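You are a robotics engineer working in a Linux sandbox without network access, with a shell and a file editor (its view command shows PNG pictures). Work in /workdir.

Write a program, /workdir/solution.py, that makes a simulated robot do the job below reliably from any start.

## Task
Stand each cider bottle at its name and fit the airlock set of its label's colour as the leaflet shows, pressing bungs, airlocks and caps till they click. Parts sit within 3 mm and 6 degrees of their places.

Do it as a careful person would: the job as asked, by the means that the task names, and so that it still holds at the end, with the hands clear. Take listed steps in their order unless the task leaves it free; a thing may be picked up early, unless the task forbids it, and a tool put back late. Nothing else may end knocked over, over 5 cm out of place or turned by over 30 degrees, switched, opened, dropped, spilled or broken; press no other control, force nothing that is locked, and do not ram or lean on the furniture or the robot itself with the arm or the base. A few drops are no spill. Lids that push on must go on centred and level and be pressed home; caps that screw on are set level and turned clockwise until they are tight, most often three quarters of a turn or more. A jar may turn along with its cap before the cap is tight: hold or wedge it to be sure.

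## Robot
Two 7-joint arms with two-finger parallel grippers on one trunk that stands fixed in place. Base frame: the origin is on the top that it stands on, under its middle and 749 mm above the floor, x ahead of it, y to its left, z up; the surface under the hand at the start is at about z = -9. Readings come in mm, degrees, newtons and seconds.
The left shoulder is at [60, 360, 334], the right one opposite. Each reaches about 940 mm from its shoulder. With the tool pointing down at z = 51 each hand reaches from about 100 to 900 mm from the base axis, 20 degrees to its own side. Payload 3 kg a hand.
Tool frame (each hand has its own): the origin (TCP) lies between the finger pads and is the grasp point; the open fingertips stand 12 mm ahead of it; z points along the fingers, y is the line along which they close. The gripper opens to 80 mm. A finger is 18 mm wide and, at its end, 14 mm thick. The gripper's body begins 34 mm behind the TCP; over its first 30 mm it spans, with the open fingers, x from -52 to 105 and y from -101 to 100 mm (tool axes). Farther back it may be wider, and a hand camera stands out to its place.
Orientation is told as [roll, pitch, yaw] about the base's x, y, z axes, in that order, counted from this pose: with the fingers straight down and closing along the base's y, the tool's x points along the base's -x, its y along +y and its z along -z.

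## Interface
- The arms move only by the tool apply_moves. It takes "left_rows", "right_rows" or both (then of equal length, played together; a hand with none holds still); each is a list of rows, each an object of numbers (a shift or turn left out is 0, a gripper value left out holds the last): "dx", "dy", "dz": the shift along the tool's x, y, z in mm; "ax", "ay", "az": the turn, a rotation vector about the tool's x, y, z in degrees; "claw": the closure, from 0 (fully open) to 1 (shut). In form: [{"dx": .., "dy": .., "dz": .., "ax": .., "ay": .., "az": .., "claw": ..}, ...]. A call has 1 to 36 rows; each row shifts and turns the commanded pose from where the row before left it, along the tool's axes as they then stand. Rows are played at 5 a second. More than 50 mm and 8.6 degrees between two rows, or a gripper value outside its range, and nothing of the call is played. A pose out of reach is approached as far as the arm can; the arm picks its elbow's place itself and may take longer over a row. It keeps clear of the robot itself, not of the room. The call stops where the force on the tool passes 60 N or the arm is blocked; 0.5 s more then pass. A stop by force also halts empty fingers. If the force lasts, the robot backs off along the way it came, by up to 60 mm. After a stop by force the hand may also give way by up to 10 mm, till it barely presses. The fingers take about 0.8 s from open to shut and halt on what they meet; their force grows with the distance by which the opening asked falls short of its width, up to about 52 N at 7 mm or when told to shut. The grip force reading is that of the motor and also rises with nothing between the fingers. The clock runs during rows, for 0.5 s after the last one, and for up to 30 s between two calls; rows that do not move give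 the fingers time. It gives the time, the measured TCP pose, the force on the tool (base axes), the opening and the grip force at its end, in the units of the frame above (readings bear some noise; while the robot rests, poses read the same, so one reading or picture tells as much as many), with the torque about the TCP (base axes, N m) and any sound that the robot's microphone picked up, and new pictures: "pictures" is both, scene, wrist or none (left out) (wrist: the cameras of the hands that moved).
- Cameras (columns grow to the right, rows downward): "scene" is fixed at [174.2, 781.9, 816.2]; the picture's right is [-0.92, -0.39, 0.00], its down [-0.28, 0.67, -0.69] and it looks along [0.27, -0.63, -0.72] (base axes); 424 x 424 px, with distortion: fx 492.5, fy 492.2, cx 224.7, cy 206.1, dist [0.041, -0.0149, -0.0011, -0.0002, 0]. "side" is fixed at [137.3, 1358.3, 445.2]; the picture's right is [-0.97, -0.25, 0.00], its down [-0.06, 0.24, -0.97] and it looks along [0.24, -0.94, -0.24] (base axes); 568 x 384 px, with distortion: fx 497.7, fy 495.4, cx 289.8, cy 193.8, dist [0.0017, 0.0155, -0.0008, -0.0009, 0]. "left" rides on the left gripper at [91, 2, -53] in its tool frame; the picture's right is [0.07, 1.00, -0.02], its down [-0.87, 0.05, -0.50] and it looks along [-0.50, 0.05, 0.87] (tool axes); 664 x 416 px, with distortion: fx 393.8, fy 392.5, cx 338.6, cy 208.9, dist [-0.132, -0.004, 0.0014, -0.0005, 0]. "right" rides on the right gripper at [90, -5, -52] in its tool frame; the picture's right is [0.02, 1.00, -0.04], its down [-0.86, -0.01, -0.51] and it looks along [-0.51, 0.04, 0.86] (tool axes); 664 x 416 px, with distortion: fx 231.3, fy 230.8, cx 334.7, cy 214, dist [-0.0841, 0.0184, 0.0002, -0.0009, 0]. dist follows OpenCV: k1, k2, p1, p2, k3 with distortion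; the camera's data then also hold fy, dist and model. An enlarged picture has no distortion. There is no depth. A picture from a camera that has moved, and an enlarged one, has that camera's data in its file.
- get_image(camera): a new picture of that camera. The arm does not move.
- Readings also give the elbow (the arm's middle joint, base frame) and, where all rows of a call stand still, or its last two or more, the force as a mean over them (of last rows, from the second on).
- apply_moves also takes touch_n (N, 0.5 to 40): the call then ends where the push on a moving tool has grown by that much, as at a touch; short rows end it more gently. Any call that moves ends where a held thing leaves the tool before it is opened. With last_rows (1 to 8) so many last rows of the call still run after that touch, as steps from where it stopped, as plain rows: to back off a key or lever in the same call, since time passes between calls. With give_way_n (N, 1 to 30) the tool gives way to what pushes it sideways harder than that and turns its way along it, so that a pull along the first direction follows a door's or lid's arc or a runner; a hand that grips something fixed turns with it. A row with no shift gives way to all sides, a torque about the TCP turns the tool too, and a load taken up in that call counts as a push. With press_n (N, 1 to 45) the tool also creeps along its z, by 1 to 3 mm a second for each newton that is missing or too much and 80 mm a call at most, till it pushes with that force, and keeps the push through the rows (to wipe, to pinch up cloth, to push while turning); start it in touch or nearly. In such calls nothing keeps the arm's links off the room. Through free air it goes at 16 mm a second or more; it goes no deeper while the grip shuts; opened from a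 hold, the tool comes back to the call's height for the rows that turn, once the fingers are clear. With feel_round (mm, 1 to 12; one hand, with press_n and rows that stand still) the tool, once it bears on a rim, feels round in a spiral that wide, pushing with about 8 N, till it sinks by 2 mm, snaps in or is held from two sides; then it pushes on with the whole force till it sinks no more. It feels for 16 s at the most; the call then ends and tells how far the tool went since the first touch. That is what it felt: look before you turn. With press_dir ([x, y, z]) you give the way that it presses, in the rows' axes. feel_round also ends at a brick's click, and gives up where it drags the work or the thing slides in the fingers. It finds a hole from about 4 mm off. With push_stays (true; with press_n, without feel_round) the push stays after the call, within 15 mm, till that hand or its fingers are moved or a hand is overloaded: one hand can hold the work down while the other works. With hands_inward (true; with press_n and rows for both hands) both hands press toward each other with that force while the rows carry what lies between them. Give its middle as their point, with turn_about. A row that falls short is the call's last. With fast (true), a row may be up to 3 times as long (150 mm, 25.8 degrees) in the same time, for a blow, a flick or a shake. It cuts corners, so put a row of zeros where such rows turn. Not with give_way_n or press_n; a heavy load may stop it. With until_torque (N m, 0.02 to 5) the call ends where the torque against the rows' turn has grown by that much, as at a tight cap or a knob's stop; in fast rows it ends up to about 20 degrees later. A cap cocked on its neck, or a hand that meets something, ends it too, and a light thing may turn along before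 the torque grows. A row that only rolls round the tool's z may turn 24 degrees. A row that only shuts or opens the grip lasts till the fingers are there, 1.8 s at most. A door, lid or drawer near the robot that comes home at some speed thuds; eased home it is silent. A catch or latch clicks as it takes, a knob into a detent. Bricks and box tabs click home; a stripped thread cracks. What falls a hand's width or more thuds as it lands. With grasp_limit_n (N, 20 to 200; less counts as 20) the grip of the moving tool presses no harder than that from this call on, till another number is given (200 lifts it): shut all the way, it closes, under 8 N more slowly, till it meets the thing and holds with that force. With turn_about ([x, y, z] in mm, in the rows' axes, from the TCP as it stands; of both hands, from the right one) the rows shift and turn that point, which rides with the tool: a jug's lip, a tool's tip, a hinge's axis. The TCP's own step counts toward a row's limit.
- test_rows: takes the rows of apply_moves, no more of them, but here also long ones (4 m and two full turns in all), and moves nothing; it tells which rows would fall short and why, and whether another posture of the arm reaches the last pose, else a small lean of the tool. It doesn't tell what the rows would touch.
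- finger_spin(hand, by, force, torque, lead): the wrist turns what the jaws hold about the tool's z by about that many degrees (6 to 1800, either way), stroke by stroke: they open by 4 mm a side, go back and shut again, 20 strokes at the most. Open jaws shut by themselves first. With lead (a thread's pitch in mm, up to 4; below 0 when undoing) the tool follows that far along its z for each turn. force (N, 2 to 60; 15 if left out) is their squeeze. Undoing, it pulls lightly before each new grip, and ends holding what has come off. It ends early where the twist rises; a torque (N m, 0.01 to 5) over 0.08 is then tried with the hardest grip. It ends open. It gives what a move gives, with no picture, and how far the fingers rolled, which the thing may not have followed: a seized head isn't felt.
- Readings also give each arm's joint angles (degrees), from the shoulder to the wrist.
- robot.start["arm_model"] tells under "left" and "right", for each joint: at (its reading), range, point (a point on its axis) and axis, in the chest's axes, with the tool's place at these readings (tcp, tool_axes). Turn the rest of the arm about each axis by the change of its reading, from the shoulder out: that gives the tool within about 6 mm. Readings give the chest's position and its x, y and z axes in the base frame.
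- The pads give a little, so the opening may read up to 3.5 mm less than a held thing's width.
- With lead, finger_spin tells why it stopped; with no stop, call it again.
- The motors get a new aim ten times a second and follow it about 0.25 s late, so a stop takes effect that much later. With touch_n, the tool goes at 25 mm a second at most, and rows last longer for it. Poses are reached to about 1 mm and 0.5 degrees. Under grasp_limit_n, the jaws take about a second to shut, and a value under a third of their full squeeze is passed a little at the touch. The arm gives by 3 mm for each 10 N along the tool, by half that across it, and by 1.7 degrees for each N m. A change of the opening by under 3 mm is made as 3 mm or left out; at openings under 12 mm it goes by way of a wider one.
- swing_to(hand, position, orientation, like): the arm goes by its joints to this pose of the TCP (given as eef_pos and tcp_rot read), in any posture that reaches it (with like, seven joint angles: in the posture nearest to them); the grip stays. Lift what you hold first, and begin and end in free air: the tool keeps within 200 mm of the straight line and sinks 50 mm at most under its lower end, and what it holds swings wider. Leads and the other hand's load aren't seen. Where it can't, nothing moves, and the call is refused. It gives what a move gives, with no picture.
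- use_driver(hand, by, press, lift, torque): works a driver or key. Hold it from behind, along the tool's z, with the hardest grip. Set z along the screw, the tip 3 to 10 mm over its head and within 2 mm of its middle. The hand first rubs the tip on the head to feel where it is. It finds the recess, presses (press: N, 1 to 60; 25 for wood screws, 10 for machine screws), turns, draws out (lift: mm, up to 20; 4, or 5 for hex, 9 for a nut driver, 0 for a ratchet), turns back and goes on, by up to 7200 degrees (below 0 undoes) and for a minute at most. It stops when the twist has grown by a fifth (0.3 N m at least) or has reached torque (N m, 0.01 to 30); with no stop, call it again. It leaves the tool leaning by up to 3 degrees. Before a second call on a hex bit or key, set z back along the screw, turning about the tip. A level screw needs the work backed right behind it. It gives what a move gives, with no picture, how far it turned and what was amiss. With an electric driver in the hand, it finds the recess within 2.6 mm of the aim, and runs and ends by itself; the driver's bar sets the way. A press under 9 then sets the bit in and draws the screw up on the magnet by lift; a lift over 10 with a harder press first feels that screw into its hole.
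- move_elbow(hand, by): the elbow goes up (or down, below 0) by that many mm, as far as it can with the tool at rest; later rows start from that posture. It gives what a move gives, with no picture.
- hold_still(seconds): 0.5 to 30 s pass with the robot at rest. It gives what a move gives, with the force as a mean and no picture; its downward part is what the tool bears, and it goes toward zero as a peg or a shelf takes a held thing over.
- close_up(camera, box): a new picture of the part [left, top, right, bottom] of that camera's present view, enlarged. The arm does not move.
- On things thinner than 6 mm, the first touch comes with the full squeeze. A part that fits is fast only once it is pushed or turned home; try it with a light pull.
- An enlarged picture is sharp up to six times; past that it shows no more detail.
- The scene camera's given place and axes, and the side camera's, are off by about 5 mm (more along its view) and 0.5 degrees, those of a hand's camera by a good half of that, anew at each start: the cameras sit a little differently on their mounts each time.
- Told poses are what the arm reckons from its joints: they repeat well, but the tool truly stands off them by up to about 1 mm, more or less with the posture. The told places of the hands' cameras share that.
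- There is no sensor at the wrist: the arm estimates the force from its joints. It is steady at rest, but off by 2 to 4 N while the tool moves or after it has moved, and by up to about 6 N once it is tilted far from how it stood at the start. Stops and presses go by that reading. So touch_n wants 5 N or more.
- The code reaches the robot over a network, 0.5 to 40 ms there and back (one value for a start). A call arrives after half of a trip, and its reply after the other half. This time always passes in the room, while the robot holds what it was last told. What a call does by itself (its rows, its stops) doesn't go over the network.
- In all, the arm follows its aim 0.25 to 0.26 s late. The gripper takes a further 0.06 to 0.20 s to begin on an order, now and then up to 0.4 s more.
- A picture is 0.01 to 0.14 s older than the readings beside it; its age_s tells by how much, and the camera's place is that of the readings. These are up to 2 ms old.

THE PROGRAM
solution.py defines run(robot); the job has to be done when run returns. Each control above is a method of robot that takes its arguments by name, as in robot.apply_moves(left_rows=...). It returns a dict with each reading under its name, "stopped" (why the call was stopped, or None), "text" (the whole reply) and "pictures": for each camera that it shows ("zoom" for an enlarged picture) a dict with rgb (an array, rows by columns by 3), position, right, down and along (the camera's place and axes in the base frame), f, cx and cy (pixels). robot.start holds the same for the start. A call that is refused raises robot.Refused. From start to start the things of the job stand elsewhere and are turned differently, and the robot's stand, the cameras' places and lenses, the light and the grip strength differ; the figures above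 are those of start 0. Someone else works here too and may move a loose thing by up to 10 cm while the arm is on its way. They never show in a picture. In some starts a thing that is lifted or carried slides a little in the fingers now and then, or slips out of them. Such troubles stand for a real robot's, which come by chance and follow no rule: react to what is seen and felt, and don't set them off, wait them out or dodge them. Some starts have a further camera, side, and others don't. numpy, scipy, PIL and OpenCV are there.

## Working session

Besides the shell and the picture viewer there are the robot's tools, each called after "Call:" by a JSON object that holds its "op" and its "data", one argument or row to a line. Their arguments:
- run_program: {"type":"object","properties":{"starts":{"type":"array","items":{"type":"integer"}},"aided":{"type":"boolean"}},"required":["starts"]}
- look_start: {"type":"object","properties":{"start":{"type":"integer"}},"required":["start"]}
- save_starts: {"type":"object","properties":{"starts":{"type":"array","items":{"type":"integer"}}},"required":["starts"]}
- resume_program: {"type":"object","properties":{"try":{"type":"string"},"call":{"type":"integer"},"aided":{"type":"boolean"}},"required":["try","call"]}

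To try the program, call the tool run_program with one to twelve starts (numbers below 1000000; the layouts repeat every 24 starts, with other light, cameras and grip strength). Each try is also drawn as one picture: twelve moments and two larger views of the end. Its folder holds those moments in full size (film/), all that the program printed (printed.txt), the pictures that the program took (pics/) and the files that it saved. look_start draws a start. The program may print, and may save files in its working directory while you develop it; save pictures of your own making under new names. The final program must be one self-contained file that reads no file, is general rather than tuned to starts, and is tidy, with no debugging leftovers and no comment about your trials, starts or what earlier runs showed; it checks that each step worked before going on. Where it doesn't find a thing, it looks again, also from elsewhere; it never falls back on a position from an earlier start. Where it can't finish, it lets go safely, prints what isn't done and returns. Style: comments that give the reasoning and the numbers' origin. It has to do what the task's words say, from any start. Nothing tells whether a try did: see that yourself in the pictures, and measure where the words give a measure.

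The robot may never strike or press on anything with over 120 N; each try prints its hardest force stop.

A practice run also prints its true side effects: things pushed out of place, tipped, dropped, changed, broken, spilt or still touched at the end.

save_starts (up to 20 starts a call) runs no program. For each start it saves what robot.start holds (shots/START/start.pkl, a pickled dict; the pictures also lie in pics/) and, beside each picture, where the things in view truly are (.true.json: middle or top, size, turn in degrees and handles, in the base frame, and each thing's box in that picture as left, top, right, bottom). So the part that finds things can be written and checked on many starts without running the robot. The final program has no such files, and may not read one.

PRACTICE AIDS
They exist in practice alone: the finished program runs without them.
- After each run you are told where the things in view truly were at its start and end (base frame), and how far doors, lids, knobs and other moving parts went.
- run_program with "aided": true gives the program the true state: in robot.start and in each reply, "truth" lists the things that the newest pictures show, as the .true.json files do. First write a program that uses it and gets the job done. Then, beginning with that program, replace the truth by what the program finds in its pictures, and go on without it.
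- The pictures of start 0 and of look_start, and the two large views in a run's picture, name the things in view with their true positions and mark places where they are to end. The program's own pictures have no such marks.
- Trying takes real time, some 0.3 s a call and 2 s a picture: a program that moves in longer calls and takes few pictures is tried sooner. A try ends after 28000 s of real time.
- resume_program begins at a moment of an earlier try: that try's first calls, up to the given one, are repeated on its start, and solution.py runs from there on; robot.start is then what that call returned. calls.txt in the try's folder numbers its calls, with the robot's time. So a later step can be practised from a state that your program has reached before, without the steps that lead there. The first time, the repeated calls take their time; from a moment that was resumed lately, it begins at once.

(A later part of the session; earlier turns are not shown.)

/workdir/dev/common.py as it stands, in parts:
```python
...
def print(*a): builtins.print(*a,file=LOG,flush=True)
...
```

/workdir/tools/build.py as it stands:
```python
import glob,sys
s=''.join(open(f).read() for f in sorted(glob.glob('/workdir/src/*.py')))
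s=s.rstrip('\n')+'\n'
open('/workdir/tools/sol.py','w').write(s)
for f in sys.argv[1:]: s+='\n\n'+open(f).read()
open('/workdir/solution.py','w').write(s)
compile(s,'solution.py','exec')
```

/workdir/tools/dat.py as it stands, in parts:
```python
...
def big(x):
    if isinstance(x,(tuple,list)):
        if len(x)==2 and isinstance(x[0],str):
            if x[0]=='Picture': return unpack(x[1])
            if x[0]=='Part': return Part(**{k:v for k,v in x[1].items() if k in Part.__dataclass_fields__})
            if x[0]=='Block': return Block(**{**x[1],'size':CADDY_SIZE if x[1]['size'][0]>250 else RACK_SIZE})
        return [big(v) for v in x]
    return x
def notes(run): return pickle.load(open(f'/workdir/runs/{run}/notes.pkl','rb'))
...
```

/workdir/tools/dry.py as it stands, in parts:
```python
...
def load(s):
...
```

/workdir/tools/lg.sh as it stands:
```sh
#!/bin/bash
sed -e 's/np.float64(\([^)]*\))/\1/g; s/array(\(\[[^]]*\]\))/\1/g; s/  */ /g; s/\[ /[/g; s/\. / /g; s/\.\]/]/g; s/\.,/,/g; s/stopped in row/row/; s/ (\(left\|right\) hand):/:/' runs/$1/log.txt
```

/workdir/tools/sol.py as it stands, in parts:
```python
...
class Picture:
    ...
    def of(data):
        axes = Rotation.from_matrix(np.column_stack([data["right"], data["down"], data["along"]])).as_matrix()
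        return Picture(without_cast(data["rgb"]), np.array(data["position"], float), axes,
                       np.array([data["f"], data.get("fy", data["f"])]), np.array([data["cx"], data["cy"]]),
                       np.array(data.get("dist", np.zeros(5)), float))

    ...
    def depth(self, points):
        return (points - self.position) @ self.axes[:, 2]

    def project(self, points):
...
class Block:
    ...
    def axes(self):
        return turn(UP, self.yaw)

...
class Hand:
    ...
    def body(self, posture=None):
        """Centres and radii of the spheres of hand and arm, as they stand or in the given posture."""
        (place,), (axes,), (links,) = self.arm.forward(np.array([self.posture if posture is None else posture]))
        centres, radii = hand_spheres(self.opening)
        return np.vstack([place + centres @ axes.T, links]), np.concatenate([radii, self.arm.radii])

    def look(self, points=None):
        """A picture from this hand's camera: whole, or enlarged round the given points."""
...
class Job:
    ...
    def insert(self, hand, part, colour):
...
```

Call:
{"op": "run_program", "data": {
  "starts": [0,3,9],
  "aided": true
}}

```text
start 0: the program crashed; ended at 555 s after 426 calls; force stops 0; side effects: none; picture: runs/013_start0/film.png
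truly, at the start (base frame, mm): bottle caddy middle [336.0, 257.0, 7.0], turned -106.0 degrees; apple cider bottle middle [408.0, 469.0, 65.0], turned 79.0 degrees; airlock bell middle [467.0, 183.0, 8.0], turned 66.0 degrees; pear cider bottle middle [507.0, 369.0, 65.0], turned 163.0 degrees; airlock bell middle [315.0, -4.0, 8.0], turned 6.0 degrees; cherry cider bottle middle [513.0, 473.0, 65.0], turned 155.0 degrees; airlock bell middle [462.0, -268.0, 8.0], turned 161.0 degrees; green bung middle [341.0, 48.0, 4.0], turned 72.0 degrees; green airlock middle [336.0, -245.0, 7.0], turned -36.0 degrees; green airlock cap middle [160.0, -167.0, -3.0], turned 158.0 degrees; yellow bung middle [161.0, 100.0, 4.0], turned 27.0 degrees; yellow airlock middle [479.0, -20.0, 7.0], turned -22.0 degrees; yellow airlock cap middle [261.0, 60.0, -3.0], turned 117.0 degrees; red bung middle [394.0, 45.0, 4.0], turned -124.0 degrees; red airlock middle [494.0, -166.0, 7.0], turned 88.0 degrees; red airlock cap middle [334.0, -314.0, -3.0], turned -109.0 degrees
truly, at the end (base frame, mm): bottle caddy middle [336.0, 258.0, 7.0], turned -106.0 degrees; apple cider bottle middle [361.0, 354.0, 73.0], turned 49.0 degrees; airlock bell middle [467.0, 183.0, 8.0], turned 66.0 degrees; pear cider bottle middle [336.0, 259.0, 73.0], turned -86.0 degrees; airlock bell middle [336.0, 260.0, 189.0], turned 36.0 degrees; cherry cider bottle middle [309.0, 163.0, 73.0], turned 87.0 degrees; airlock bell middle [462.0, -268.0, 8.0], turned 161.0 degrees; green bung middle [361.0, 354.0, 147.0], turned 11.0 degrees; green airlock middle [361.0, 354.0, 180.0], turned 0.0 degrees; green airlock cap middle [160.0, -167.0, -3.0], turned 158.0 degrees; yellow bung middle [336.0, 259.0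, 147.0], turned 77.0 degrees; yellow airlock middle [336.0, 259.0, 180.0], turned -14.0 degrees; yellow airlock cap middle [261.0, 60.0, -3.0], turned 117.0 degrees; red bung middle [309.0, 163.0, 147.0], turned -166.0 degrees; red airlock middle [309.0, 163.0, 180.0], turned -75.0 degrees
Traceback (most recent call last):
  File "solution.py", line 1765, in run
    try: _run(robot)
         ~~~~^^^^^^^
  File "solution.py", line 1710, in run
    Job(robot).work()
    ~~~~~~~~~~~~~~~^^
  File "solution.py", line 1703, in work
    self.install(next(part for part in self.room.parts if part.kind == kind
    ~~~~~~~~~~~~^^^^^^^^^^^^^^^^^^^^^^^^^^^^^^^^^^^^^^^^^^^^^^^^^^^^^^^^^^^
  File "solution.py", line 1689, in install
    self.insert(next(hand for hand in self.hands if hand.load), part, colour)
    ~~~~~~~~~~~^^^^^^^^^^^^^^^^^^^^^^^^^^^^^^^^^^^^^^^^^^^^^^^^^^^^^^^^^^^^^^
  File "solution.py", line 1656, in insert
    self.sight(hand, part)
    ~~~~~~~~~~^^^^^^^^^^^^
  File "solution.py", line 1539, in sight
    score = contrast(pose, [picture])[0]
            ~~~~~~~~^^^^^^^^^^^^^^^^^
  File "solution.py", line 806, in contrast
    rise = tint(sample(picture.rgb, inner), part.paint) - tint(sample(picture.rgb, outer), part.paint)
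                ~~~~~~^^^^^^^^^^^^^^^^^^^^
  File "solution.py", line 365, in sample
    return cv2.remap(image, pixels.astype(np.float32), None, cv2.INTER_LINEAR, borderMode=cv2.BORDER_REPLICATE)
           ~~~~~~~~~^^^^^^^^^^^^^^^^^^^^^^^^^^^^^^^^^^^^^^^^^^^^^^^^^^^^^^^^^^^^^^^^^^^^^^^^^^^^^^^^^^^^^^^^^^^
cv2.error: OpenCV(4.12.0) /io/opencv/modules/imgproc/src/imgwarp.cpp:1703: error: (-215:Assertion failed) !_map1.empty() in function 'remap'

start 3: the program ran to its end; ended at 589 s after 461 calls; force stops 0; side effects: none; picture: runs/013_start3/film.png
truly, at the start (base frame, mm): bottle caddy middle [283.0, 86.0, 12.0], turned -92.0 degrees; apple cider bottle middle [295.0, 514.0, 68.0], turned 154.0 degrees; airlock bell middle [191.0, 38.0, 13.0], turned 86.0 degrees; pear cider bottle middle [511.0, 376.0, 68.0], turned -167.0 degrees; airlock bell middle [406.0, -3.0, 13.0], turned -31.0 degrees; cherry cider bottle middle [311.0, 351.0, 68.0], turned 9.0 degrees; airlock bell middle [91.0, -111.0, 13.0], turned 15.0 degrees; green bung middle [118.0, -44.0, 9.0], turned 107.0 degrees; green airlock middle [500.0, -258.0, 12.0], turned -68.0 degrees; green airlock cap middle [197.0, -229.0, 2.0], turned 121.0 degrees; yellow bung middle [409.0, 132.0, 9.0], turned 131.0 degrees; yellow airlock middle [500.0, -68.0, 12.0], turned -120.0 degrees; yellow airlock cap middle [304.0, -332.0, 2.0], turned -140.0 degrees; red bung middle [252.0, -170.0, 9.0], turned -160.0 degrees; red airlock middle [368.0, -117.0, 12.0], turned 66.0 degrees; red airlock cap middle [286.0, -241.0, 2.0], turned -115.0 degrees
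truly, at the end (base frame, mm): bottle caddy middle [283.0, 86.0, 12.0], turned -92.0 degrees; apple cider bottle middle [286.0, 180.0, 75.0], turned 74.0 degrees; airlock bell middle [191.0, 38.0, 13.0], turned 86.0 degrees; pear cider bottle middle [282.0, 85.0, 75.0], turned 102.0 degrees; airlock bell middle [406.0, -3.0, 13.0], turned -31.0 degrees; cherry cider bottle middle [280.0, -9.0, 75.0], turned -21.0 degrees; airlock bell middle [91.0, -111.0, 13.0], turned 15.0 degrees; green bung middle [286.0, 180.0, 146.0], turned 125.0 degrees; green airlock middle [286.0, 180.0, 177.0], turned 10.0 degrees; green airlock cap middle [197.0, -229.0, 2.0], turned 121.0 degrees; yellow bung middle [282.0, 85.0, 146.0], turned 147.0 degrees; yellow airlock middle [282.0, 85.0, 177.0], turned 40.0 degrees; yellow airlock cap middle [304.0, -332.0, 2.0], turned -140.0 degrees; red bung middle [280.0, -9.0, 146.0], turned -168.0 degrees; red airlock middle [280.0, -9.0, 177.0], turned -51.0 degrees; red airlock cap middle [286.0, -241.0, 2.0], turned -115.0 degrees

start 9: the program crashed; ended at 477 s after 365 calls; force stops 0; side effects: none; picture: runs/013_start9/film.png
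truly, at the start (base frame, mm): bottle caddy middle [319.0, 71.0, 9.0], turned -94.0 degrees; apple cider bottle middle [264.0, 334.0, 65.0], turned 162.0 degrees; airlock bell middle [343.0, 318.0, 10.0], turned 118.0 degrees; pear cider bottle middle [469.0, 236.0, 65.0], turned -153.0 degrees; airlock bell middle [400.0, -38.0, 10.0], turned 59.0 degrees; cherry cider bottle middle [360.0, 468.0, 65.0], turned -48.0 degrees; airlock bell middle [456.0, -254.0, 10.0], turned 156.0 degrees; green bung middle [156.0, -31.0, 6.0], turned -99.0 degrees; green airlock middle [434.0, -377.0, 10.0], turned 143.0 degrees; green airlock cap middle [287.0, -229.0, -1.0], turned -149.0 degrees; yellow bung middle [246.0, -153.0, 6.0], turned -95.0 degrees; yellow airlock middle [538.0, -172.0, 10.0], turned 29.0 degrees; yellow airlock cap middle [208.0, -235.0, -1.0], turned -124.0 degrees; red bung middle [450.0, 165.0, 6.0], turned 31.0 degrees; red airlock middle [363.0, -212.0, 42.0], turned -71.0 degrees; red airlock cap middle [34.0, -209.0, -1.0], turned -86.0 degrees
truly, at the end (base frame, mm): bottle caddy middle [319.0, 71.0, 9.0], turned -94.0 degrees; apple cider bottle middle [324.0, 167.0, 73.0], turned -159.0 degrees; airlock bell middle [321.0, 71.0, 185.0], turned 158.0 degrees; pear cider bottle middle [320.0, 71.0, 73.0], turned 87.0 degrees; airlock bell middle [400.0, -38.0, 10.0], turned 59.0 degrees; cherry cider bottle middle [311.0, -23.0, 73.0], turned -107.0 degrees; airlock bell middle [456.0, -254.0, 10.0], turned 156.0 degrees; green bung middle [324.0, 167.0, 144.0], turned -94.0 degrees; green airlock middle [324.0, 167.0, 176.0], turned 5.0 degrees; green airlock cap middle [287.0, -229.0, -1.0], turned -149.0 degrees; yellow bung middle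 [320.0, 71.0, 144.0], turned 21.0 degrees; yellow airlock middle [320.0, 71.0, 176.0], turned -20.0 degrees; yellow airlock cap middle [208.0, -235.0, -1.0], turned -124.0 degrees; red bung middle [311.0, -23.0, 144.0], turned -118.0 degrees; red airlock middle [363.0, -212.0, 42.0], turned -71.0 degrees; red airlock cap middle [34.0, -209.0, -1.0], turned -86.0 degrees
Traceback (most recent call last):
  File "solution.py", line 1765, in run
    try: _run(robot)
         ~~~~^^^^^^^
  File "solution.py", line 1710, in run
    Job(robot).work()
    ~~~~~~~~~~~~~~~^^
  File "solution.py", line 1703, in work
    self.install(next(part for part in self.room.parts if part.kind == kind
    ~~~~~~~~~~~~^^^^^^^^^^^^^^^^^^^^^^^^^^^^^^^^^^^^^^^^^^^^^^^^^^^^^^^^^^^
  File "solution.py", line 1689, in install
    self.insert(next(hand for hand in self.hands if hand.load), part, colour)
    ~~~~~~~~~~~^^^^^^^^^^^^^^^^^^^^^^^^^^^^^^^^^^^^^^^^^^^^^^^^^^^^^^^^^^^^^^
  File "solution.py", line 1656, in insert
    self.sight(hand, part)
    ~~~~~~~~~~^^^^^^^^^^^^
  File "solution.py", line 1539, in sight
    score = contrast(pose, [picture])[0]
            ~~~~~~~~^^^^^^^^^^^^^^^^^
  File "solution.py", line 806, in contrast
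    rise = tint(sample(picture.rgb, inner), part.paint) - tint(sample(picture.rgb, outer), part.paint)
                ~~~~~~^^^^^^^^^^^^^^^^^^^^
  File "solution.py", line 365, in sample
    return cv2.remap(image, pixels.astype(np.float32), None, cv2.INTER_LINEAR, borderMode=cv2.BORDER_REPLICATE)
           ~~~~~~~~~^^^^^^^^^^^^^^^^^^^^^^^^^^^^^^^^^^^^^^^^^^^^^^^^^^^^^^^^^^^^^^^^^^^^^^^^^^^^^^^^^^^^^^^^^^^
cv2.error: OpenCV(4.12.0) /io/opencv/modules/imgproc/src/imgwarp.cpp:1703: error: (-215:Assertion failed) !_map1.empty() in function 'remap'
```

```bash
cd /workdir && tools/lg.sh 013_start0 | grep -v "^ [0-9]" | cut -c1-150 | head -100; tools/lg.sh 013_start0 | tail -12
```

```text
#0 start 
#1 survey 
 REFUSED 105 swing_to it found no way there; nothing moved [335 304 167]
 REFUSED 107 swing_to it found no way there; nothing moved [335 304 167]
 REFUSED 109 swing_to it found no way there; nothing moved [335 304 167]
 REFUSED 111 swing_to it found no way there; nothing moved [335 304 167]
#2 calibrated Block(size=[300, 100, 32], top=[335.3, 257.1, 22.7], yaw=74.42829727473372, scale=0.9893706894439737) [[-3.6 -0.6 -0.9 -0 -0 0.2]
 [3.6 1.5 0.9 -0.3 0 0.2]] 0.9898091000430601 14 
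#3 rack Block(size=[181, 60, 30], top=[403.3, -150.8, 20.7], yaw=76.43349989867356, scale=0.9893706894439737) 0.9247967479674797 
#4 found [0.75, 0.81, 0.71, 0.9, 0.89, 0.89, 0.68, 0.68, 0.81, 0.93, 0.82, 0.9, 0.92, 0.91, 0.88] 
#5 plates {} 
 REFUSED 158 swing_to it found no way there; nothing moved [46 162 124]
 REFUSED 159 swing_to it found no way there; nothing moved [111 167 79]
 REFUSED 160 swing_to it found no way there; nothing moved [150 163 71]
#6 plates {(1, 0): [-0.1, 0.68, 0.16], (1, 1): [0.58, -0.02, -0.18]} 
#7 plan yellow bottle right 4.5 30 None 
#8 measure yellow bottle [-0.9 1 0.1] 0.66 0.84 | err [-1.7 -0.1 0.4] prior [-0.8 -1.2 0.2] tilt 0
#9 load yellow bottle [0.3 -0.5 -0.2] 0.3 0.91 | err [-0.5 0.2 0.1] prior [-0.9 -0.2 0.1] tilt -0
#10 caddy [-0.6 -0.4 0.1] 0.83 
#11 touch [0.1 1.1 0.3] 
#12 measure yellow bottle [-0.4 0.7 0.1] 0.43 0.79 | err [-1.1 -0.2 0.3] prior [-0.7 -0.9 0.2] tilt 0
#13 done yellow bottle 
#14 plan green bottle left 4.6 15 None 
#15 measure green bottle [2.2 1.2 0.1] 0.64 0.65 | err [0.1 0.3 0.3] prior [-2 -0.9 0.2] tilt 0
#16 load green bottle [0.2 -0.8 -0.2] 0.1 0.75 | err [0.7 0.8 0.2] prior [0.6 -0 0.1] tilt 1
#17 caddy [0.9 0.3 -0.2] 0.55 
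#18 touch [0 -0.2 0.7] 
#19 measure green bottle [0 0.4 0.1] 0.23 0.71 | err [0.9 -0.2 0.3] prior [0.8 -0.6 0.2] tilt 0
#20 done green bottle 
#21 plan red bottle left 3.6 15 None 
#22 measure red bottle [2.5 1.3 0.1] 0.56 0.73 | err [-0.3 0.4 0.3] prior [-2.8 -0.8 0.2] tilt 0
#23 load red bottle [0 0 -1] 0.4 0.77 | err [0.2 -0 0.7] prior [-0 0.1 -0.3] tilt -0
#24 caddy [0.9 -0.2 -0.3] 0.45 
#25 touch [-0.6 -0.2 1.5] 
#26 measure red bottle [0.5 -0.8 -0 ] 0.15 0.67 | err [1.2 -1 0.1] prior [0.7 -0.2 0.2] tilt 0
#27 done red bottle 
#28 plan yellow bung right 0.7 0 None 
#29 measure yellow bung [-1.3 0.9 0 ] 0.98 0.98 | err [-1.3 0.9 -0.1] prior [0 0 -0.1] tilt 0
#30 load yellow bung [0.1 0.3 -0.1] 0.6 1.0 | err [-2.1 0.1 0 ] prior [-1.9 0.4 -0.1] tilt -0
#31 measure yellow bottle [-0.6 0.4 0.1] 0.18 0.95 | err [-1.7 0.3 0.4] prior [-1.1 -0.2 0.3] tilt 0
#32 touch [0 0.1 1.4] 
#33 measure yellow bung [0.1 0.8 0.1] 0.98 1.0 | err [-1.6 0.1 -0.3] prior [-1.7 -0.7 -0.4] tilt 0
#34 done yellow bung snap 
#35 plan green bung right 1.9 0 None 
#36 measure green bung [-0.7 -0.1 0 ] 0.98 0.98 | err [-1.7 -0.1 -0.1] prior [-1 0 -0.1] tilt 0
#37 load green bung [-0.1 0.4 -0.9] 0.5 0.99 | err [-1.1 0.4 0.3] prior [-0.7 0.1 -0.6] tilt -0
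#38 measure green bottle [-2.4 0.7 0.1] 0.19 0.87 | err [-1.6 0.5 0.4] prior [0.9 -0.2 0.3] tilt 0
#39 touch [-0 0.8 2 ] 
#40 measure green bung [0.2 1 0 ] 0.96 0.97 | err [-1.3 0.5 -0.4] prior [-1.6 -0.5 -0.4] tilt 0
#41 done green bung snap 
#42 plan red bung right 0.4 0 None 
#43 measure red bung [-0.3 0.1 0 ] 0.98 0.97 | err [-1.3 0.1 -0.1] prior [-1 0 -0.1] tilt 0
#44 load red bung [0.2 0.5 -0.8] 1.0 0.98 | err [-1.1 -0.2 0 ] prior [-0.8 0.3 -0.8] tilt -0
#45 measure red bottle [-2.8 1.5 0.1] -0.13 0.76 | err [-1.6 0.5 0.3] prior [1.2 -1 0.1] tilt 0
#46 touch [0.1 0.1 2.3] 
#47 measure red bung [0.2 1.2 0.1] 0.97 1.0 | err [-1.5 0.7 -0.4] prior [-1.6 -0.5 -0.5] tilt 0
#48 done red bung snap 
#49 plan yellow airlock right 10.1 60 None 
#50 measure yellow airlock [-9.9 -13.3 0 ] -0.01 0.13 | err [-102.3 14.7 -0.6] prior [-92.4 27.9 -0.6] tilt 0
#51 TROUBLE the yellow airlock is not where it was 
#52 search yellow airlock [0.6954988942585975] [573.4 -50.1 7.4] 
#53 plan yellow airlock right 8.3 45 None 
#54 measure yellow airlock [-2.7 1.6 0 ] 0.97 0.93 | err [-1.3 0.5 -0.6] prior [1.4 -1.1 -0.6] tilt 0
#55 load yellow airlock [0.2 0.2 0.4] 0.3 0.86 | err [-1.7 -0.2 0.6] prior [-1.5 -0.1 1.1] tilt -0
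#56 measure yellow bung [0.2 -0.2 0.1] 0.98 1.0 | err [-1.4 -0.1 -0.2] prior [-1.6 0.1 -0.3] tilt 0
#57 touch [0.7 0.4 0.1] 
#58 measure yellow airlock [1.2 -0.1 -0 ] 0.46 0.87 | err [-0.3 -0.3 -0.3] prior [-1.4 -0.1 -0.2] tilt 0
#59 done yellow airlock snap 
#60 plan green airlock left 9.4 60 None 
#61 measure green airlock [0.9 0.7 0 ] 0.95 0.84 | err [0.3 0.2 0.4] prior [-0.6 -0.5 0.4] tilt 0
#62 load green airlock [0.8 -0.5 -0.5] 1.5 0.94 | err [0.5 -0.1 0.1] prior [-0.3 -0.6 0.5] tilt -0
#63 measure green bung [1.4 -0.6 0 ] 0.95 1.0 | err [0.1 -0.1 -0.3] prior [-1.3 0.5 -0.4] tilt 0
#64 touch [-0.6 0.2 0.3] 
#65 measure green airlock [1.2 -0.1 -0.4] 0.4 0.73 | err [1.2 -0.2 -0.7] prior [0.1 -0.1 -0.4] tilt 0
#66 done green airlock snap 
#67 plan red airlock left 10.1 75 [488.6 40 7.4] 
#68 measure red airlock [1.9 -0.8 0 ] 0.95 0.96 | err [-0.6 0.3 0.4] prior [-2.5 1.1 0.4] tilt 0
#69 load red airlock [0.4 -0.2 -0.4] 0.0 0.94 | err [-0.1 -0.1 0.1] prior [0.2 0.1 -0.4] tilt 0
#70 plan red airlock left 8.0 60 None 
#71 measure red airlock [-0.1 6.7 -0 ] 0.97 0.85 | err [0.4 -0.3 -0.7] prior [0.6 -7 -0.6] tilt 0
#72 load red airlock [0.4 0.2 -1 ] 0.9 0.9 | err [1.5 -1.1 0.5] prior [0.7 -0.3 0.3] tilt 1
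#73 measure red bung [1.5 -0.5 0.1] 0.98 1.0 | err [-0 0.2 -0.4] prior [-1.5 0.7 -0.4] tilt 0
#74 touch [-0.2 -0.1 0.4] 
#75 measure red airlock [2.3 -1.2 -1.1] 0.54 0.59 | err [1.3 -1.1 -1.4] prior [-1 0.2 -0.4] tilt 0
#76 done red airlock snap 
#77 plan white bell right 0.8 0 None 
#78 measure white bell [-0.5 0.2 0.1] 0.74 1.0 | err [-1.5 0.2 -0.1] prior [-1 0 -0.1] tilt 0
#79 load white bell [0.6 0.7 0.1] 1.0 1.0 | err [-1.4 -0.1 0.4] prior [-1.8 0.7 0.4] tilt -0
#80 measure yellow airlock [-0.7 0.1 -0.1] 0.58 0.71 | err [-0.9 -0.1 -0.3] prior [-0.3 -0.3 -0.3] tilt 0
#81 touch [-0.2 -0.3 0.2] 
cpu 40.366660147
 412 apply r 536.3 [313.9 -3.5 78 ] F [1.1 1 0.7] w 33.2 
 413 apply r 539.6 [313 -3.6 27.1] F [-0.8 4 1.7] w 33.2 
 414 apply r 541.0 [313 -3.6 27 ] F [-0.8 4 1.9] w 21.7 
 415 apply r 542.5 [313.1 -3.6 77.1] F [2.4 2.9 -1 ] w 21.7 
#79 load white bell [0.6 0.7 0.1] 1.0 1.0 | err [-1.4 -0.1 0.4] prior [-1.8 0.7 0.4] tilt -0
#80 measure yellow airlock [-0.7 0.1 -0.1] 0.58 0.71 | err [-0.9 -0.1 -0.3] prior [-0.3 -0.3 -0.3] tilt 0
 421 apply r 548.4 [333.7 259.7 263.2] F [0 0.3 3.2] w 21.7 
 422 apply r 550.9 [333.6 259.5 234.3] F [2.2 1.9 2.6] w 21.7 
#81 touch [-0.2 -0.3 0.2] 
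 423 apply r 551.9 [333.6 259.5 234.2] F [2.3 1.9 2.7] w 33.6 
 424 apply r 553.4 [333.9 259.6 284.5] F [0.1 2 -1.4] w 33.6 
cpu 40.366660147
```

```bash
cd /workdir && for r in 013_start3 013_start9; do echo $r; tools/lg.sh $r | grep -E "calib|found|plates|plan|touch|done|TROUBLE|FELT|SEAT|search|cpu" | grep -v "^ [0-9]" | cut -c1-200; done
```

```text
013_start3
#2 calibrated Block(size=[300, 100, 32], top=[283.3, 85.7, 26.6], yaw=88.01756335570009, scale=0.9479028876432317) [[0.6 -4 -1.6 -0.2 0.1 -0.2]
#4 found [0.87, 0.77, 0.61, 0.96, 0.82, 0.93, 0.68, 0.6, 0.91, 0.82, 0.86, 0.95, 0.99, 0.96, 0.87] 
#5 plates {(1, -1): [-0.11, 0.2, 0.47], (1, 0): [-0.13, 0.78, 0.18], (1, 1): [0.68, -0.04, -0.28]} 
#6 plates {(1, -1): [-0.11, 0.2, 0.47], (1, 0): [-0.13, 0.78, 0.18], (1, 1): [0.68, -0.04, -0.28]} 
#7 plan yellow bottle left 2.7 0 None 
#11 touch [-0 -0.3 1 ] 
#13 done yellow bottle 
#14 plan green bottle left 6.1 30 None 
#18 touch [0.6 0.5 -1.4] 
#20 done green bottle 
#21 plan red bottle right 1.2 0 None 
 REFUSED 189 swing_to it found no way there; nothing moved [310 351 182]
 REFUSED 191 swing_to it found no way there; nothing moved [310 351 182]
 REFUSED 193 swing_to it found no way there; nothing moved [310 351 182]
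#25 touch [-0.4 -0.1 -0.8] 
#27 done red bottle 
#28 plan yellow bung right 0.6 0 None 
#32 touch [0.4 0.1 1.2] 
#34 done yellow bung snap 
#35 plan green bung left 5.9 30 None 
#39 touch [0 0 1.6] 
#41 done green bung snap 
#42 plan red bung left 0.9 0 None 
#46 touch [0.3 -0.1 1.7] 
#48 done red bung snap 
#49 plan yellow airlock right 7.4 45 None 
#53 touch [0.7 0.4 -0.2] 
#55 done yellow airlock snap 
#56 plan green airlock left 9.3 60 None 
#60 touch [0.2 0 -0.3] 
#62 done green airlock snap 
#63 plan red airlock left 13.1 60 None 
#65 TROUBLE the red airlock is not where it was 
#66 search red airlock [0.9675596344160277] [419.6 -60.1 11.9] 
#67 plan red airlock left 8.4 45 None 
#69 TROUBLE the hand met something on its way down to the red airlock 
#70 search red airlock [0.9773758680192767] [420.2 -61.7 11.9] 
#71 plan red airlock left 8.4 60 None 
#75 touch [0.4 -0.4 0.3] 
#77 done red airlock snap 
#78 plan white bell right 0.5 0 None 
#80 TROUBLE the hand met something on its way down to the white bell 
#81 search white bell [0.9852216748768473] [405 -3 12.4] 
#82 plan white bell right 0.5 0 None 
#84 TROUBLE the hand met something on its way down to the white bell 
#85 search white bell [0.9852216748768473] [405 -2 12.4] 
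#86 plan white bell right 0.5 0 None 
#88 TROUBLE the hand met something on its way down to the white bell 
#89 search white bell [0.9852216748768473] [405.1 -3 12.4] 
#90 plan white bell right 0.5 0 None 
#92 TROUBLE the hand met something on its way down to the white bell 
#93 search white bell [0.9852216748768473] [405 -2 12.4] 
#94 plan white bell right 0.5 0 None 
#96 TROUBLE the hand met something on its way down to the white bell 
#97 search white bell [0.9852216748768473] [405.2 -3.2 12.4] 
#98 plan white bell right 0.5 0 None 
#100 TROUBLE the hand met something on its way down to the white bell 
#101 search white bell [0.9852216748768473] [405.1 -3.1 12.4] 
#102 plan white bell right 0.9 0 None 
#104 TROUBLE the hand met something on its way down to the white bell 
#105 search white bell [0.9852216748768473] [404.7 -2.7 12.4] 
#106 plan white bell right 0.9 0 None 
#108 TROUBLE the hand met something on its way down to the white bell 
#109 search white bell [0.9852216748768473] [405 -2.1 12.4] 
#110 plan white bell right 0.9 0 None 
#112 TROUBLE the hand met something on its way down to the white bell 
cpu 42.299730353
013_start9
#2 calibrated Block(size=[300, 100, 32], top=[317.9, 71.3, 24 ], yaw=85.92746005273825, scale=0.9534536983971676) [[-1.2 0.2 2.2 -0.2 0.3 0.1]
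#4 found [0.85, 0.69, 0.67, 0.93, 0.8, 0.66, 0.67, 0.65, 0.36, 0.87, 0.68, 0.75, 0.98, 0.95, 0.79] 
#5 plates {(1, -1): [0.12, -0.24, -0.01], (1, 0): [-0.14, 0.65, 0.16], (1, 1): [0.05, -0.03, -0.01]} 
 REFUSED 142 swing_to it found no way there; nothing moved [123 44 192]
 REFUSED 144 swing_to it found no way there; nothing moved [123 44 192]
#6 plates {(1, -1): [0.16, -0.06, 0.08], (1, 0): [-0.14, 0.65, 0.16], (1, 1): [0.5, -0.06, -0.19]} 
#7 search red airlock [] [45.3 -214.9 9.3] 
#8 search red airlock [0.40387774835636486] [45.7 -210.6 9.3] 
#9 plan yellow bottle right 0.5 0 None 
#13 touch [0.4 -0.1 0.8] 
#15 done yellow bottle 
#16 plan green bottle right 2.4 15 None 
 REFUSED 186 swing_to it found no way there; nothing moved [265 334 182]
 REFUSED 188 swing_to it found no way there; nothing moved [265 334 182]
 REFUSED 190 swing_to it found no way there; nothing moved [265 334 182]
 REFUSED 192 swing_to it found no way there; nothing moved [265 334 182]
#20 touch [-1 0 0.8] 
#22 done green bottle 
#23 plan red bottle left 3.8 15 None 
#27 touch [0.5 -0.1 0.6] 
#29 done red bottle 
#30 plan yellow bung left 1.4 0 None 
#34 touch [1 -0.6 0.7] 
#36 done yellow bung snap 
#37 plan green bung right 3.0 0 None 
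#41 touch [-0.2 0 0.3] 
#43 done green bung snap 
#44 plan red bung right 0.8 0 None 
#48 touch [0.3 0.3 1.3] 
#50 done red bung snap 
#51 plan yellow airlock left 8.8 60 None 
#55 touch [-0.6 0.2 0.2] 
#57 done yellow airlock snap 
#58 plan green airlock right 8.3 60 None 
#62 touch [0.8 0.6 0.7] 
#64 done green airlock snap 
#65 TROUBLE no hand can get at the red airlock and bring it to its place 
#66 TROUBLE no hand can get at the red airlock and bring it to its place 
#67 TROUBLE no hand can get at the red airlock and bring it to its place 
#68 plan white bell right 1.2 0 None 
#72 touch [0.3 0.6 1 ] 
cpu 36.132684237
```

```bash
cd /workdir && tools/lg.sh 013_start3 | sed -n '/^#66/,/^#70/p;/^#78/,/^#81/p' | cut -c1-150; tools/lg.sh 013_start0 | sed -n '/^#31/,/^#34/p;/^#56/,/^#59/p;/^#68/,/^#71/p' | cut -c1-120; grep -A1 "#3 rack" runs/013_start9/log.txt | cut -c1-250
cat > /tmp/t5.py <<'E'
import sys;sys.path.insert(0,'tools')
from dat import *
N=notes('013_start9')
for p in big(N[4][1]): print(p,p.middle,p.axis)
E
python3 /tmp/t5.py; grep -c . view/truth.txt; python3 - <<'E'
import sys;sys.path.insert(0,'/workdir/tools')
from dry import *
print([(s,round(load(s)[0].caddy.scale,4)) for s in (0,3,9)])
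E
```

```text
#66 search red airlock [0.9675596344160277] [419.6 -60.1 11.9] 
#67 plan red airlock left 8.4 45 None 
 343 apply l 433.8 [368.4 -116.9 239.7] F [1.4 1.4 0.9] w 42.7 
#68 measure red airlock [0.8 -2 0 ] 0.96 0.94 | err [0.5 -0.1 -0 ] prior [-0.4 1.9 -0.1] tilt 0
 347 apply l 437.2 [411.4 -85 64 ] F [-0.7 1.2 2.1] w 42.7 
 348 apply l 439.7 [412 -85.6 26.2] F [0.7 2.2 3.3] w 42.7 row 7: TOUCH; the commanded pose now lies on the row's line, as far along as the tool got 
#69 TROUBLE the hand met something on its way down to the red airlock 
 349 apply l 441.2 [411.1 -85.9 75.9] F [0.8 1.2 0.2] w 42.7 
#70 search red airlock [0.9773758680192767] [420.2 -61.7 11.9] 
#78 plan white bell right 0.5 0 None 
 374 apply r 474.5 [269.7 -723.7 463.9] F [-0.2 1.2 0.3] w 32.8 
#79 measure white bell [-1 -0 0.1] 0.84 1.0 | err [-1 -0 -0.5] prior [0 0 -0.6] tilt 0
 379 apply r 480.3 [404.9 -2.6 82.3] F [2.1 -0.5 -0.6] w 32.8 
 380 apply r 482.2 [409.5 1.6 63.5] F [0.4 -0.5 -0.5] w 32.8 row 5: the arm was blocked (forearm on something outside) 
#80 TROUBLE the hand met something on its way down to the white bell 
#81 search white bell [0.9852216748768473] [405 -3 12.4] 
#31 measure yellow bottle [-0.6 0.4 0.1] 0.18 0.95 | err [-1.7 0.3 0.4] prior [-1.1 -0.2 0.3] tilt 0
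 245 apply r 323.4 [333.9 259.3 181.2] F [0.2 2.8 1.4] w 26.6 
 246 apply r 325.9 [334 259.3 163.3] F [-0.7 2.7 1.7] w 26.9 row 9: TOUCH; the commanded pose now lies on the row's line
#32 touch [0 0.1 1.4] 
 247 apply r 326.7 [334.1 259.7 163.1] F [-1.2 1.1 6 ] w 26.9 
 248 apply r 327.4 [334.1 260.1 162.8] F [-1.2 -1.4 10.9] w 26.9 
 249 apply r 328.2 [334.3 260.5 162.8] F [-1.7 -0.9 17 ] w 26.9 
 250 apply r 328.9 [334.7 261.3 163.1] F [-2.8 -2.3 22.3] w 26.9 
 251 apply r 329.7 [334.4 260.7 162 ] F [-2.1 -2.8 25.2] w 26.9 snap
 252 apply r 330.6 [334.4 260.9 162.1] F [-1.4 -0.7 16 ] w 26.9 
 253 apply r 331.3 [334.2 260.3 162 ] F [-0.3 1.9 8.8] w 26.9 
 254 apply r 333.1 [334.2 260.2 161.9] F [-0.1 3.4 1.1] w 38.8 
 255 apply r 334.6 [334.2 259.8 207.7] F [-2.3 2.1 0.7] w 38.8 
 256 apply r 335.4 [333.7 261.1 212.1] F [-0.6 1 -1.7] w 38.8 
#33 measure yellow bung [0.1 0.8 0.1] 0.98 1.0 | err [-1.6 0.1 -0.3] prior [-1.7 -0.7 -0.4] tilt 0
#34 done yellow bung snap 
#56 measure yellow bung [0.2 -0.2 0.1] 0.98 1.0 | err [-1.4 -0.1 -0.2] prior [-1.6 0.1 -0.3] tilt 0
 343 apply r 432.7 [336.9 258.4 232.1] F [0 0.8 1.5] w 32.2 
 344 apply r 435.6 [337.8 258.6 205.3] F [-1.3 -0.6 2.1] w 32.2 row 11: TOUCH; the commanded pose now lies on the row's 
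#57 touch [0.7 0.4 0.1] 
 345 apply r 436.6 [337.8 258.6 205.1] F [-0.8 -0.4 1.3] w 44.1 
 346 apply r 438.1 [337.6 258 255.3] F [-0.5 0.5 -2.5] w 44.1 
#58 measure yellow airlock [1.2 -0.1 -0 ] 0.46 0.87 | err [-0.3 -0.3 -0.3] prior [-1.4 -0.1 -0.2] tilt 0
#59 done yellow airlock snap 
#68 measure red airlock [1.9 -0.8 0 ] 0.95 0.96 | err [-0.6 0.3 0.4] prior [-2.5 1.1 0.4] tilt 0
 375 apply l 480.9 [492.6 -187.7 60.7] F [1.8 -0.5 -0.3] w 44.1 
 376 apply l 483.4 [492.9 -188.2 11.3] F [-0.7 0.1 0.1] w 44.1 
 377 apply l 485.0 [492.9 -188.2 11.3] F [-0.9 0 0 ] w 31.8 
 378 apply l 486.5 [492.6 -188.5 61 ] F [0.7 -1.4 -0.7] w 31.8 
#69 load red airlock [0.4 -0.2 -0.4] 0.0 0.94 | err [-0.1 -0.1 0.1] prior [0.2 0.1 -0.4] tilt 0
 382 apply l 491.2 [511.6 40.3 25.5] F [0.3 0.2 1.2] w 31.5 
 383 apply l 493.7 [512.3 40.3 11.3] F [0 0.8 0.7] w 31.5 row 9: TOUCH; the commanded pose now lies on the row's line, a
 384 apply l 494.6 [511.1 39.7 11.3] F [0.3 -0.1 0.2] w 43.8 
 385 apply l 496.2 [511.4 40.4 61.2] F [0.4 0.3 0 ] w 43.8 
#70 plan red airlock left 8.0 60 None 
 386 apply l 497.1 [511.5 40.3 61 ] F [0.3 0.5 0.2] w 43.8 
#71 measure red airlock [-0.1 6.7 -0 ] 0.97 0.85 | err [0.4 -0.3 -0.7] prior [0.6 -7 -0.6] tilt 0
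#3 rack Block(size=array([181.,  60.,  30.]), top=array([ 363.3, -220.4,   22.5]), yaw=np.float64(91.07863179226509), scale=np.float64(0.9534536983971676)) 0.8143100511073254 
#4 found [np.float64(0.85), np.float64(0.69), np.float64(0.67), np.float64(0.93), np.float64(0.8), np.float64(0.66), np.float64(0.67), np.float64(0.65), np.float64(0.36), np.float64(0.87), np.float64(0.68), np.float64(0.75), np.float64(0.98), np.floa
green bottle [264.   333.96  65.03] [0. 0. 1.]
yellow bottle [467.86 235.93  65.03] [0. 0. 1.]
red bottle [357.68 468.    65.03] [0. 0. 1.]
green bung [155.   -30.     5.92] [0. 0. 1.]
yellow bung [ 246.   -152.      5.92] [0. 0. 1.]
red bung [449.   166.     5.92] [0. 0. 1.]
green airlock [ 432.42 -375.4     9.26] [ 0.77 -0.64  0.  ]
yellow airlock [ 538.54 -169.81    9.26] [-0.89 -0.45  0.  ]
red airlock [  45.27 -214.86    9.26] [ 0.89 -0.45  0.  ]
green cap [ 286.74 -229.26   -0.76] [0. 0. 1.]
yellow cap [ 208.   -233.26   -0.76] [0. 0. 1.]
red cap [  33.71 -208.     -0.76] [0. 0. 1.]
white bell [343.   318.     9.73] [0. 0. 1.]
white bell [ 456.   -253.      9.73] [0. 0. 1.]
white bell [399.   -38.     9.73] [0. 0. 1.]
391
[(0, 0.99), (3, 0.95), (9, 0.9567)]
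```

```bash
cd /workdir && ls runs/013_start3/film runs/013_start3/pics | tr '\n' ' ' | cut -c1-600; grep -E "^ *(34[5-8]|37[5-9]|380)\b" runs/013_start3/calls.txt | cut -c1-300
```

```text
runs/013_start3/film: 00_0s.png 01_22s.png 02_56s.png 03_78s.png 04_100s.png 05_130s.png 06_199s.png 07_249s.png 08_311s.png 09_384s.png 10_529s.png 11_589s.png  runs/013_start3/pics: 000_left.json 000_left.png 000_right.json 000_right.png 000_scene.json 000_scene.png 000_side.json 000_side.png 010_left.json 010_left.png 013_left.json 013_left.png 016_left.json 016_left.png 020_left.json 020_left.png 021_zoom.json 021_zoom.png 025_left.json 025_left.png 028_left.json 028_left.png 029_zoom.json 029_zoom.png 033_left.json 033_left.png 036_left.json 036_left.png 040_left.json 040_left.png 043_lef
345 439.7 s apply_moves
346 441.2 s apply_moves
347 442.9 s swing_to
348 443.9 s hold_still
375 479.5 s close_up
376 480.3 s apply_moves
377 482.2 s apply_moves
378 485.2 s swing_to
379 486.3 s hold_still
380 486.3 s close_up
```

View /workdir/runs/013_start3/film.png

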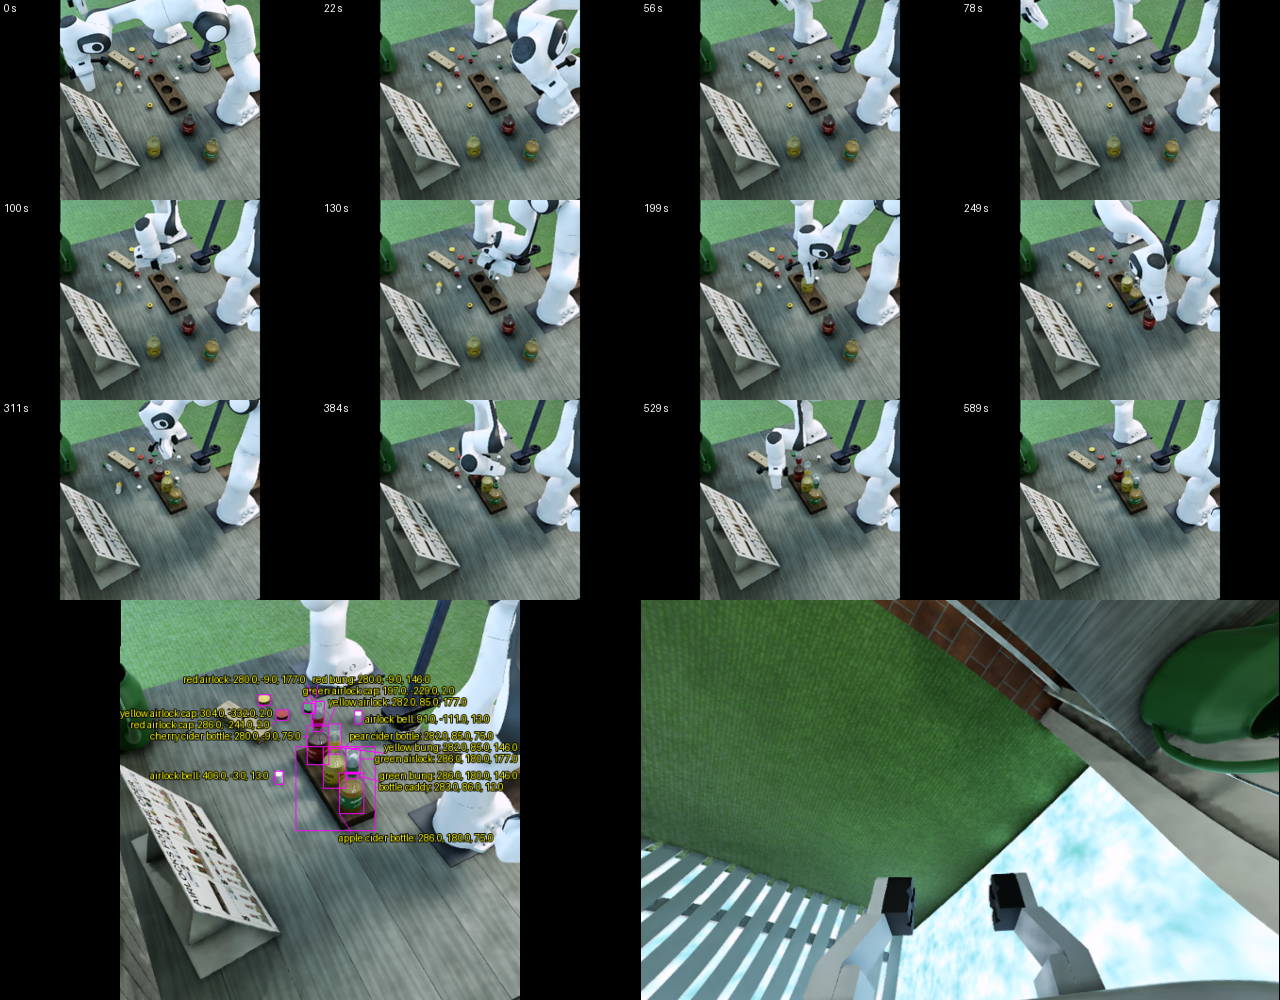

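```bash
cd /workdir && cat > dev/snap.py <<'E'
def run(robot):
    import pickle
    J=Job(robot);h=min(J.hands,key=lambda h:h.place[2])
    ims=[]
    for cam in('scene','side'):
        try: p=Picture.of(robot.get_image(camera=cam)['pictures'][cam])
        except Exception as e: continue
        for c,r in((h.place-h.axes[:,2]*150,230),(h.place-h.axes[:,2]*40,120)):
            u=p.project(c);k=r*p.focal[0]/p.depth(c);u=np.clip(u,k,p.size-k)
            z=Picture.of(robot.close_up(camera=cam,box=[int(v) for v in(*(u-k),*(u+k))])['pictures']['zoom'])
            im=np.ascontiguousarray(z.rgb[:,:,::-1]);C,R=h.body()
            if r>200:
                for cc,rr in zip(C[-24:],R[-24:]): cv2.circle(im,tuple(int(v) for v in z.project(cc)),int(rr*z.focal[0]/z.depth(cc)),(255,0,255),1)
            ims.append(cv2.resize(im,(420,420)))
    ims.append(cv2.resize(h.look().rgb[:,:,::-1],(840,420)))
    cv2.imwrite('/workdir/view/snap_%d.png'%robot.start['t'],np.vstack([np.hstack(ims[:3]),np.hstack(ims[3:])]) if len(ims)==5 else np.hstack(ims))
    print(h.name,h.place,h.posture,h.axes.round(2).tolist())
E
python3 tools/build.py dev/snap.py
```

```text
(no output)
```

Call:
{"op": "resume_program", "data": {
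  "try": "013_start3",
  "call": 377
}}

```text
start 3: the program crashed; ended at 485 s after 0 calls; force stops 0; side effects: al cherry lock is still touched; picture: runs/014_start3/film.png
truly, at the start (base frame, mm): bottle caddy middle [283.0, 86.0, 12.0], turned -92.0 degrees; apple cider bottle middle [295.0, 514.0, 68.0], turned 154.0 degrees; airlock bell middle [191.0, 38.0, 13.0], turned 86.0 degrees; pear cider bottle middle [511.0, 376.0, 68.0], turned -167.0 degrees; airlock bell middle [406.0, -3.0, 13.0], turned -31.0 degrees; cherry cider bottle middle [311.0, 351.0, 68.0], turned 9.0 degrees; airlock bell middle [91.0, -111.0, 13.0], turned 15.0 degrees; green bung middle [118.0, -44.0, 9.0], turned 107.0 degrees; green airlock middle [500.0, -258.0, 12.0], turned -68.0 degrees; green airlock cap middle [197.0, -229.0, 2.0], turned 121.0 degrees; yellow bung middle [409.0, 132.0, 9.0], turned 131.0 degrees; yellow airlock middle [500.0, -68.0, 12.0], turned -120.0 degrees; yellow airlock cap middle [304.0, -332.0, 2.0], turned -140.0 degrees; red bung middle [252.0, -170.0, 9.0], turned -160.0 degrees; red airlock middle [368.0, -117.0, 12.0], turned 66.0 degrees; red airlock cap middle [286.0, -241.0, 2.0], turned -115.0 degrees
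truly, at the end (base frame, mm): bottle caddy middle [283.0, 86.0, 12.0], turned -92.0 degrees; apple cider bottle middle [286.0, 180.0, 75.0], turned 74.0 degrees; airlock bell middle [191.0, 38.0, 13.0], turned 86.0 degrees; pear cider bottle middle [282.0, 85.0, 75.0], turned 102.0 degrees; airlock bell middle [406.0, -3.0, 13.0], turned -31.0 degrees; cherry cider bottle middle [281.0, -8.0, 75.0], turned -21.0 degrees; airlock bell middle [91.0, -111.0, 13.0], turned 15.0 degrees; green bung middle [286.0, 180.0, 146.0], turned 125.0 degrees; green airlock middle [286.0, 180.0, 177.0], turned 10.0 degrees; green airlock cap middle [197.0, -229.0, 2.0], turned 121.0 degrees; yellow bung middle [282.0, 85.0, 146.0], turned 148.0 degrees; yellow airlock middle [282.0, 85.0, 177.0], turned 40.0 degrees; yellow airlock cap middle [304.0, -332.0, 2.0], turned -140.0 degrees; red bung middle [281.0, -8.0, 146.0], turned -169.0 degrees; red airlock middle [282.0, -7.0, 177.0], turned -52.0 degrees; red airlock cap middle [286.0, -241.0, 2.0], turned -115.0 degrees
Traceback (most recent call last):
  File "solution.py", line 1715, in run
    J=Job(robot);h=min(J.hands,key=lambda h:h.place[2])
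  File "solution.py", line 1470, in __init__
    self.hands = left, right = Hand("left", robot, self.room), Hand("right", robot, self.room)
                               ~~~~^^^^^^^^^^^^^^^^^^^^^^^^^^
  File "solution.py", line 938, in __init__
    self.told_camera = Picture.of(robot.start["pictures"][name]).carried(-self.axes.T @ self.place, self.axes.T)
                                  ~~~~~~~~~~~~~~~~~~~~~~~^^^^^^
KeyError: 'left'
```

Call:
{"op": "resume_program", "data": {
  "try": "013_start3",
  "call": 345
}}

```text
start 3: the program crashed; ended at 441 s after 0 calls; force stops 0; side effects: the hand isn't clear of al cherry lock; picture: runs/015_start3/film.png
truly, at the start (base frame, mm): bottle caddy middle [283.0, 86.0, 12.0], turned -92.0 degrees; apple cider bottle middle [295.0, 514.0, 68.0], turned 154.0 degrees; airlock bell middle [191.0, 38.0, 13.0], turned 86.0 degrees; pear cider bottle middle [511.0, 376.0, 68.0], turned -167.0 degrees; airlock bell middle [406.0, -3.0, 13.0], turned -31.0 degrees; cherry cider bottle middle [311.0, 351.0, 68.0], turned 9.0 degrees; airlock bell middle [91.0, -111.0, 13.0], turned 15.0 degrees; green bung middle [118.0, -44.0, 9.0], turned 107.0 degrees; green airlock middle [500.0, -258.0, 12.0], turned -68.0 degrees; green airlock cap middle [197.0, -229.0, 2.0], turned 121.0 degrees; yellow bung middle [409.0, 132.0, 9.0], turned 131.0 degrees; yellow airlock middle [500.0, -68.0, 12.0], turned -120.0 degrees; yellow airlock cap middle [304.0, -332.0, 2.0], turned -140.0 degrees; red bung middle [252.0, -170.0, 9.0], turned -160.0 degrees; red airlock middle [368.0, -117.0, 12.0], turned 66.0 degrees; red airlock cap middle [286.0, -241.0, 2.0], turned -115.0 degrees
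truly, at the end (base frame, mm): bottle caddy middle [283.0, 86.0, 12.0], turned -92.0 degrees; apple cider bottle middle [286.0, 180.0, 75.0], turned 74.0 degrees; airlock bell middle [191.0, 38.0, 13.0], turned 86.0 degrees; pear cider bottle middle [282.0, 85.0, 75.0], turned 102.0 degrees; airlock bell middle [406.0, -3.0, 13.0], turned -31.0 degrees; cherry cider bottle middle [280.0, -9.0, 75.0], turned -20.0 degrees; airlock bell middle [91.0, -111.0, 13.0], turned 15.0 degrees; green bung middle [286.0, 180.0, 146.0], turned 125.0 degrees; green airlock middle [286.0, 180.0, 177.0], turned 10.0 degrees; green airlock cap middle [197.0, -229.0, 2.0], turned 121.0 degrees; yellow bung middle [282.0, 85.0, 146.0], turned 148.0 degrees; yellow airlock middle [282.0, 85.0, 177.0], turned 40.0 degrees; yellow airlock cap middle [304.0, -332.0, 2.0], turned -140.0 degrees; red bung middle [280.0, -9.0, 146.0], turned -169.0 degrees; red airlock middle [420.0, -62.0, 12.0], turned -21.0 degrees; red airlock cap middle [286.0, -241.0, 2.0], turned -115.0 degrees
Traceback (most recent call last):
  File "solution.py", line 1715, in run
    J=Job(robot);h=min(J.hands,key=lambda h:h.place[2])
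  File "solution.py", line 1470, in __init__
    self.hands = left, right = Hand("left", robot, self.room), Hand("right", robot, self.room)
                               ~~~~^^^^^^^^^^^^^^^^^^^^^^^^^^
  File "solution.py", line 938, in __init__
    self.told_camera = Picture.of(robot.start["pictures"][name]).carried(-self.axes.T @ self.place, self.axes.T)
                                  ~~~~~~~~~~~~~~~~~~~~~~~^^^^^^
KeyError: 'left'
```

```bash
cd /workdir && sed -i 's/^    J=Job(robot);/    robot.start["pictures"]={n:robot.get_image(camera=n)["pictures"][n] for n in("left","right")}\n    J=Job(robot);/' dev/snap.py && python3 tools/build.py dev/snap.py
```

```text
(no output)
```

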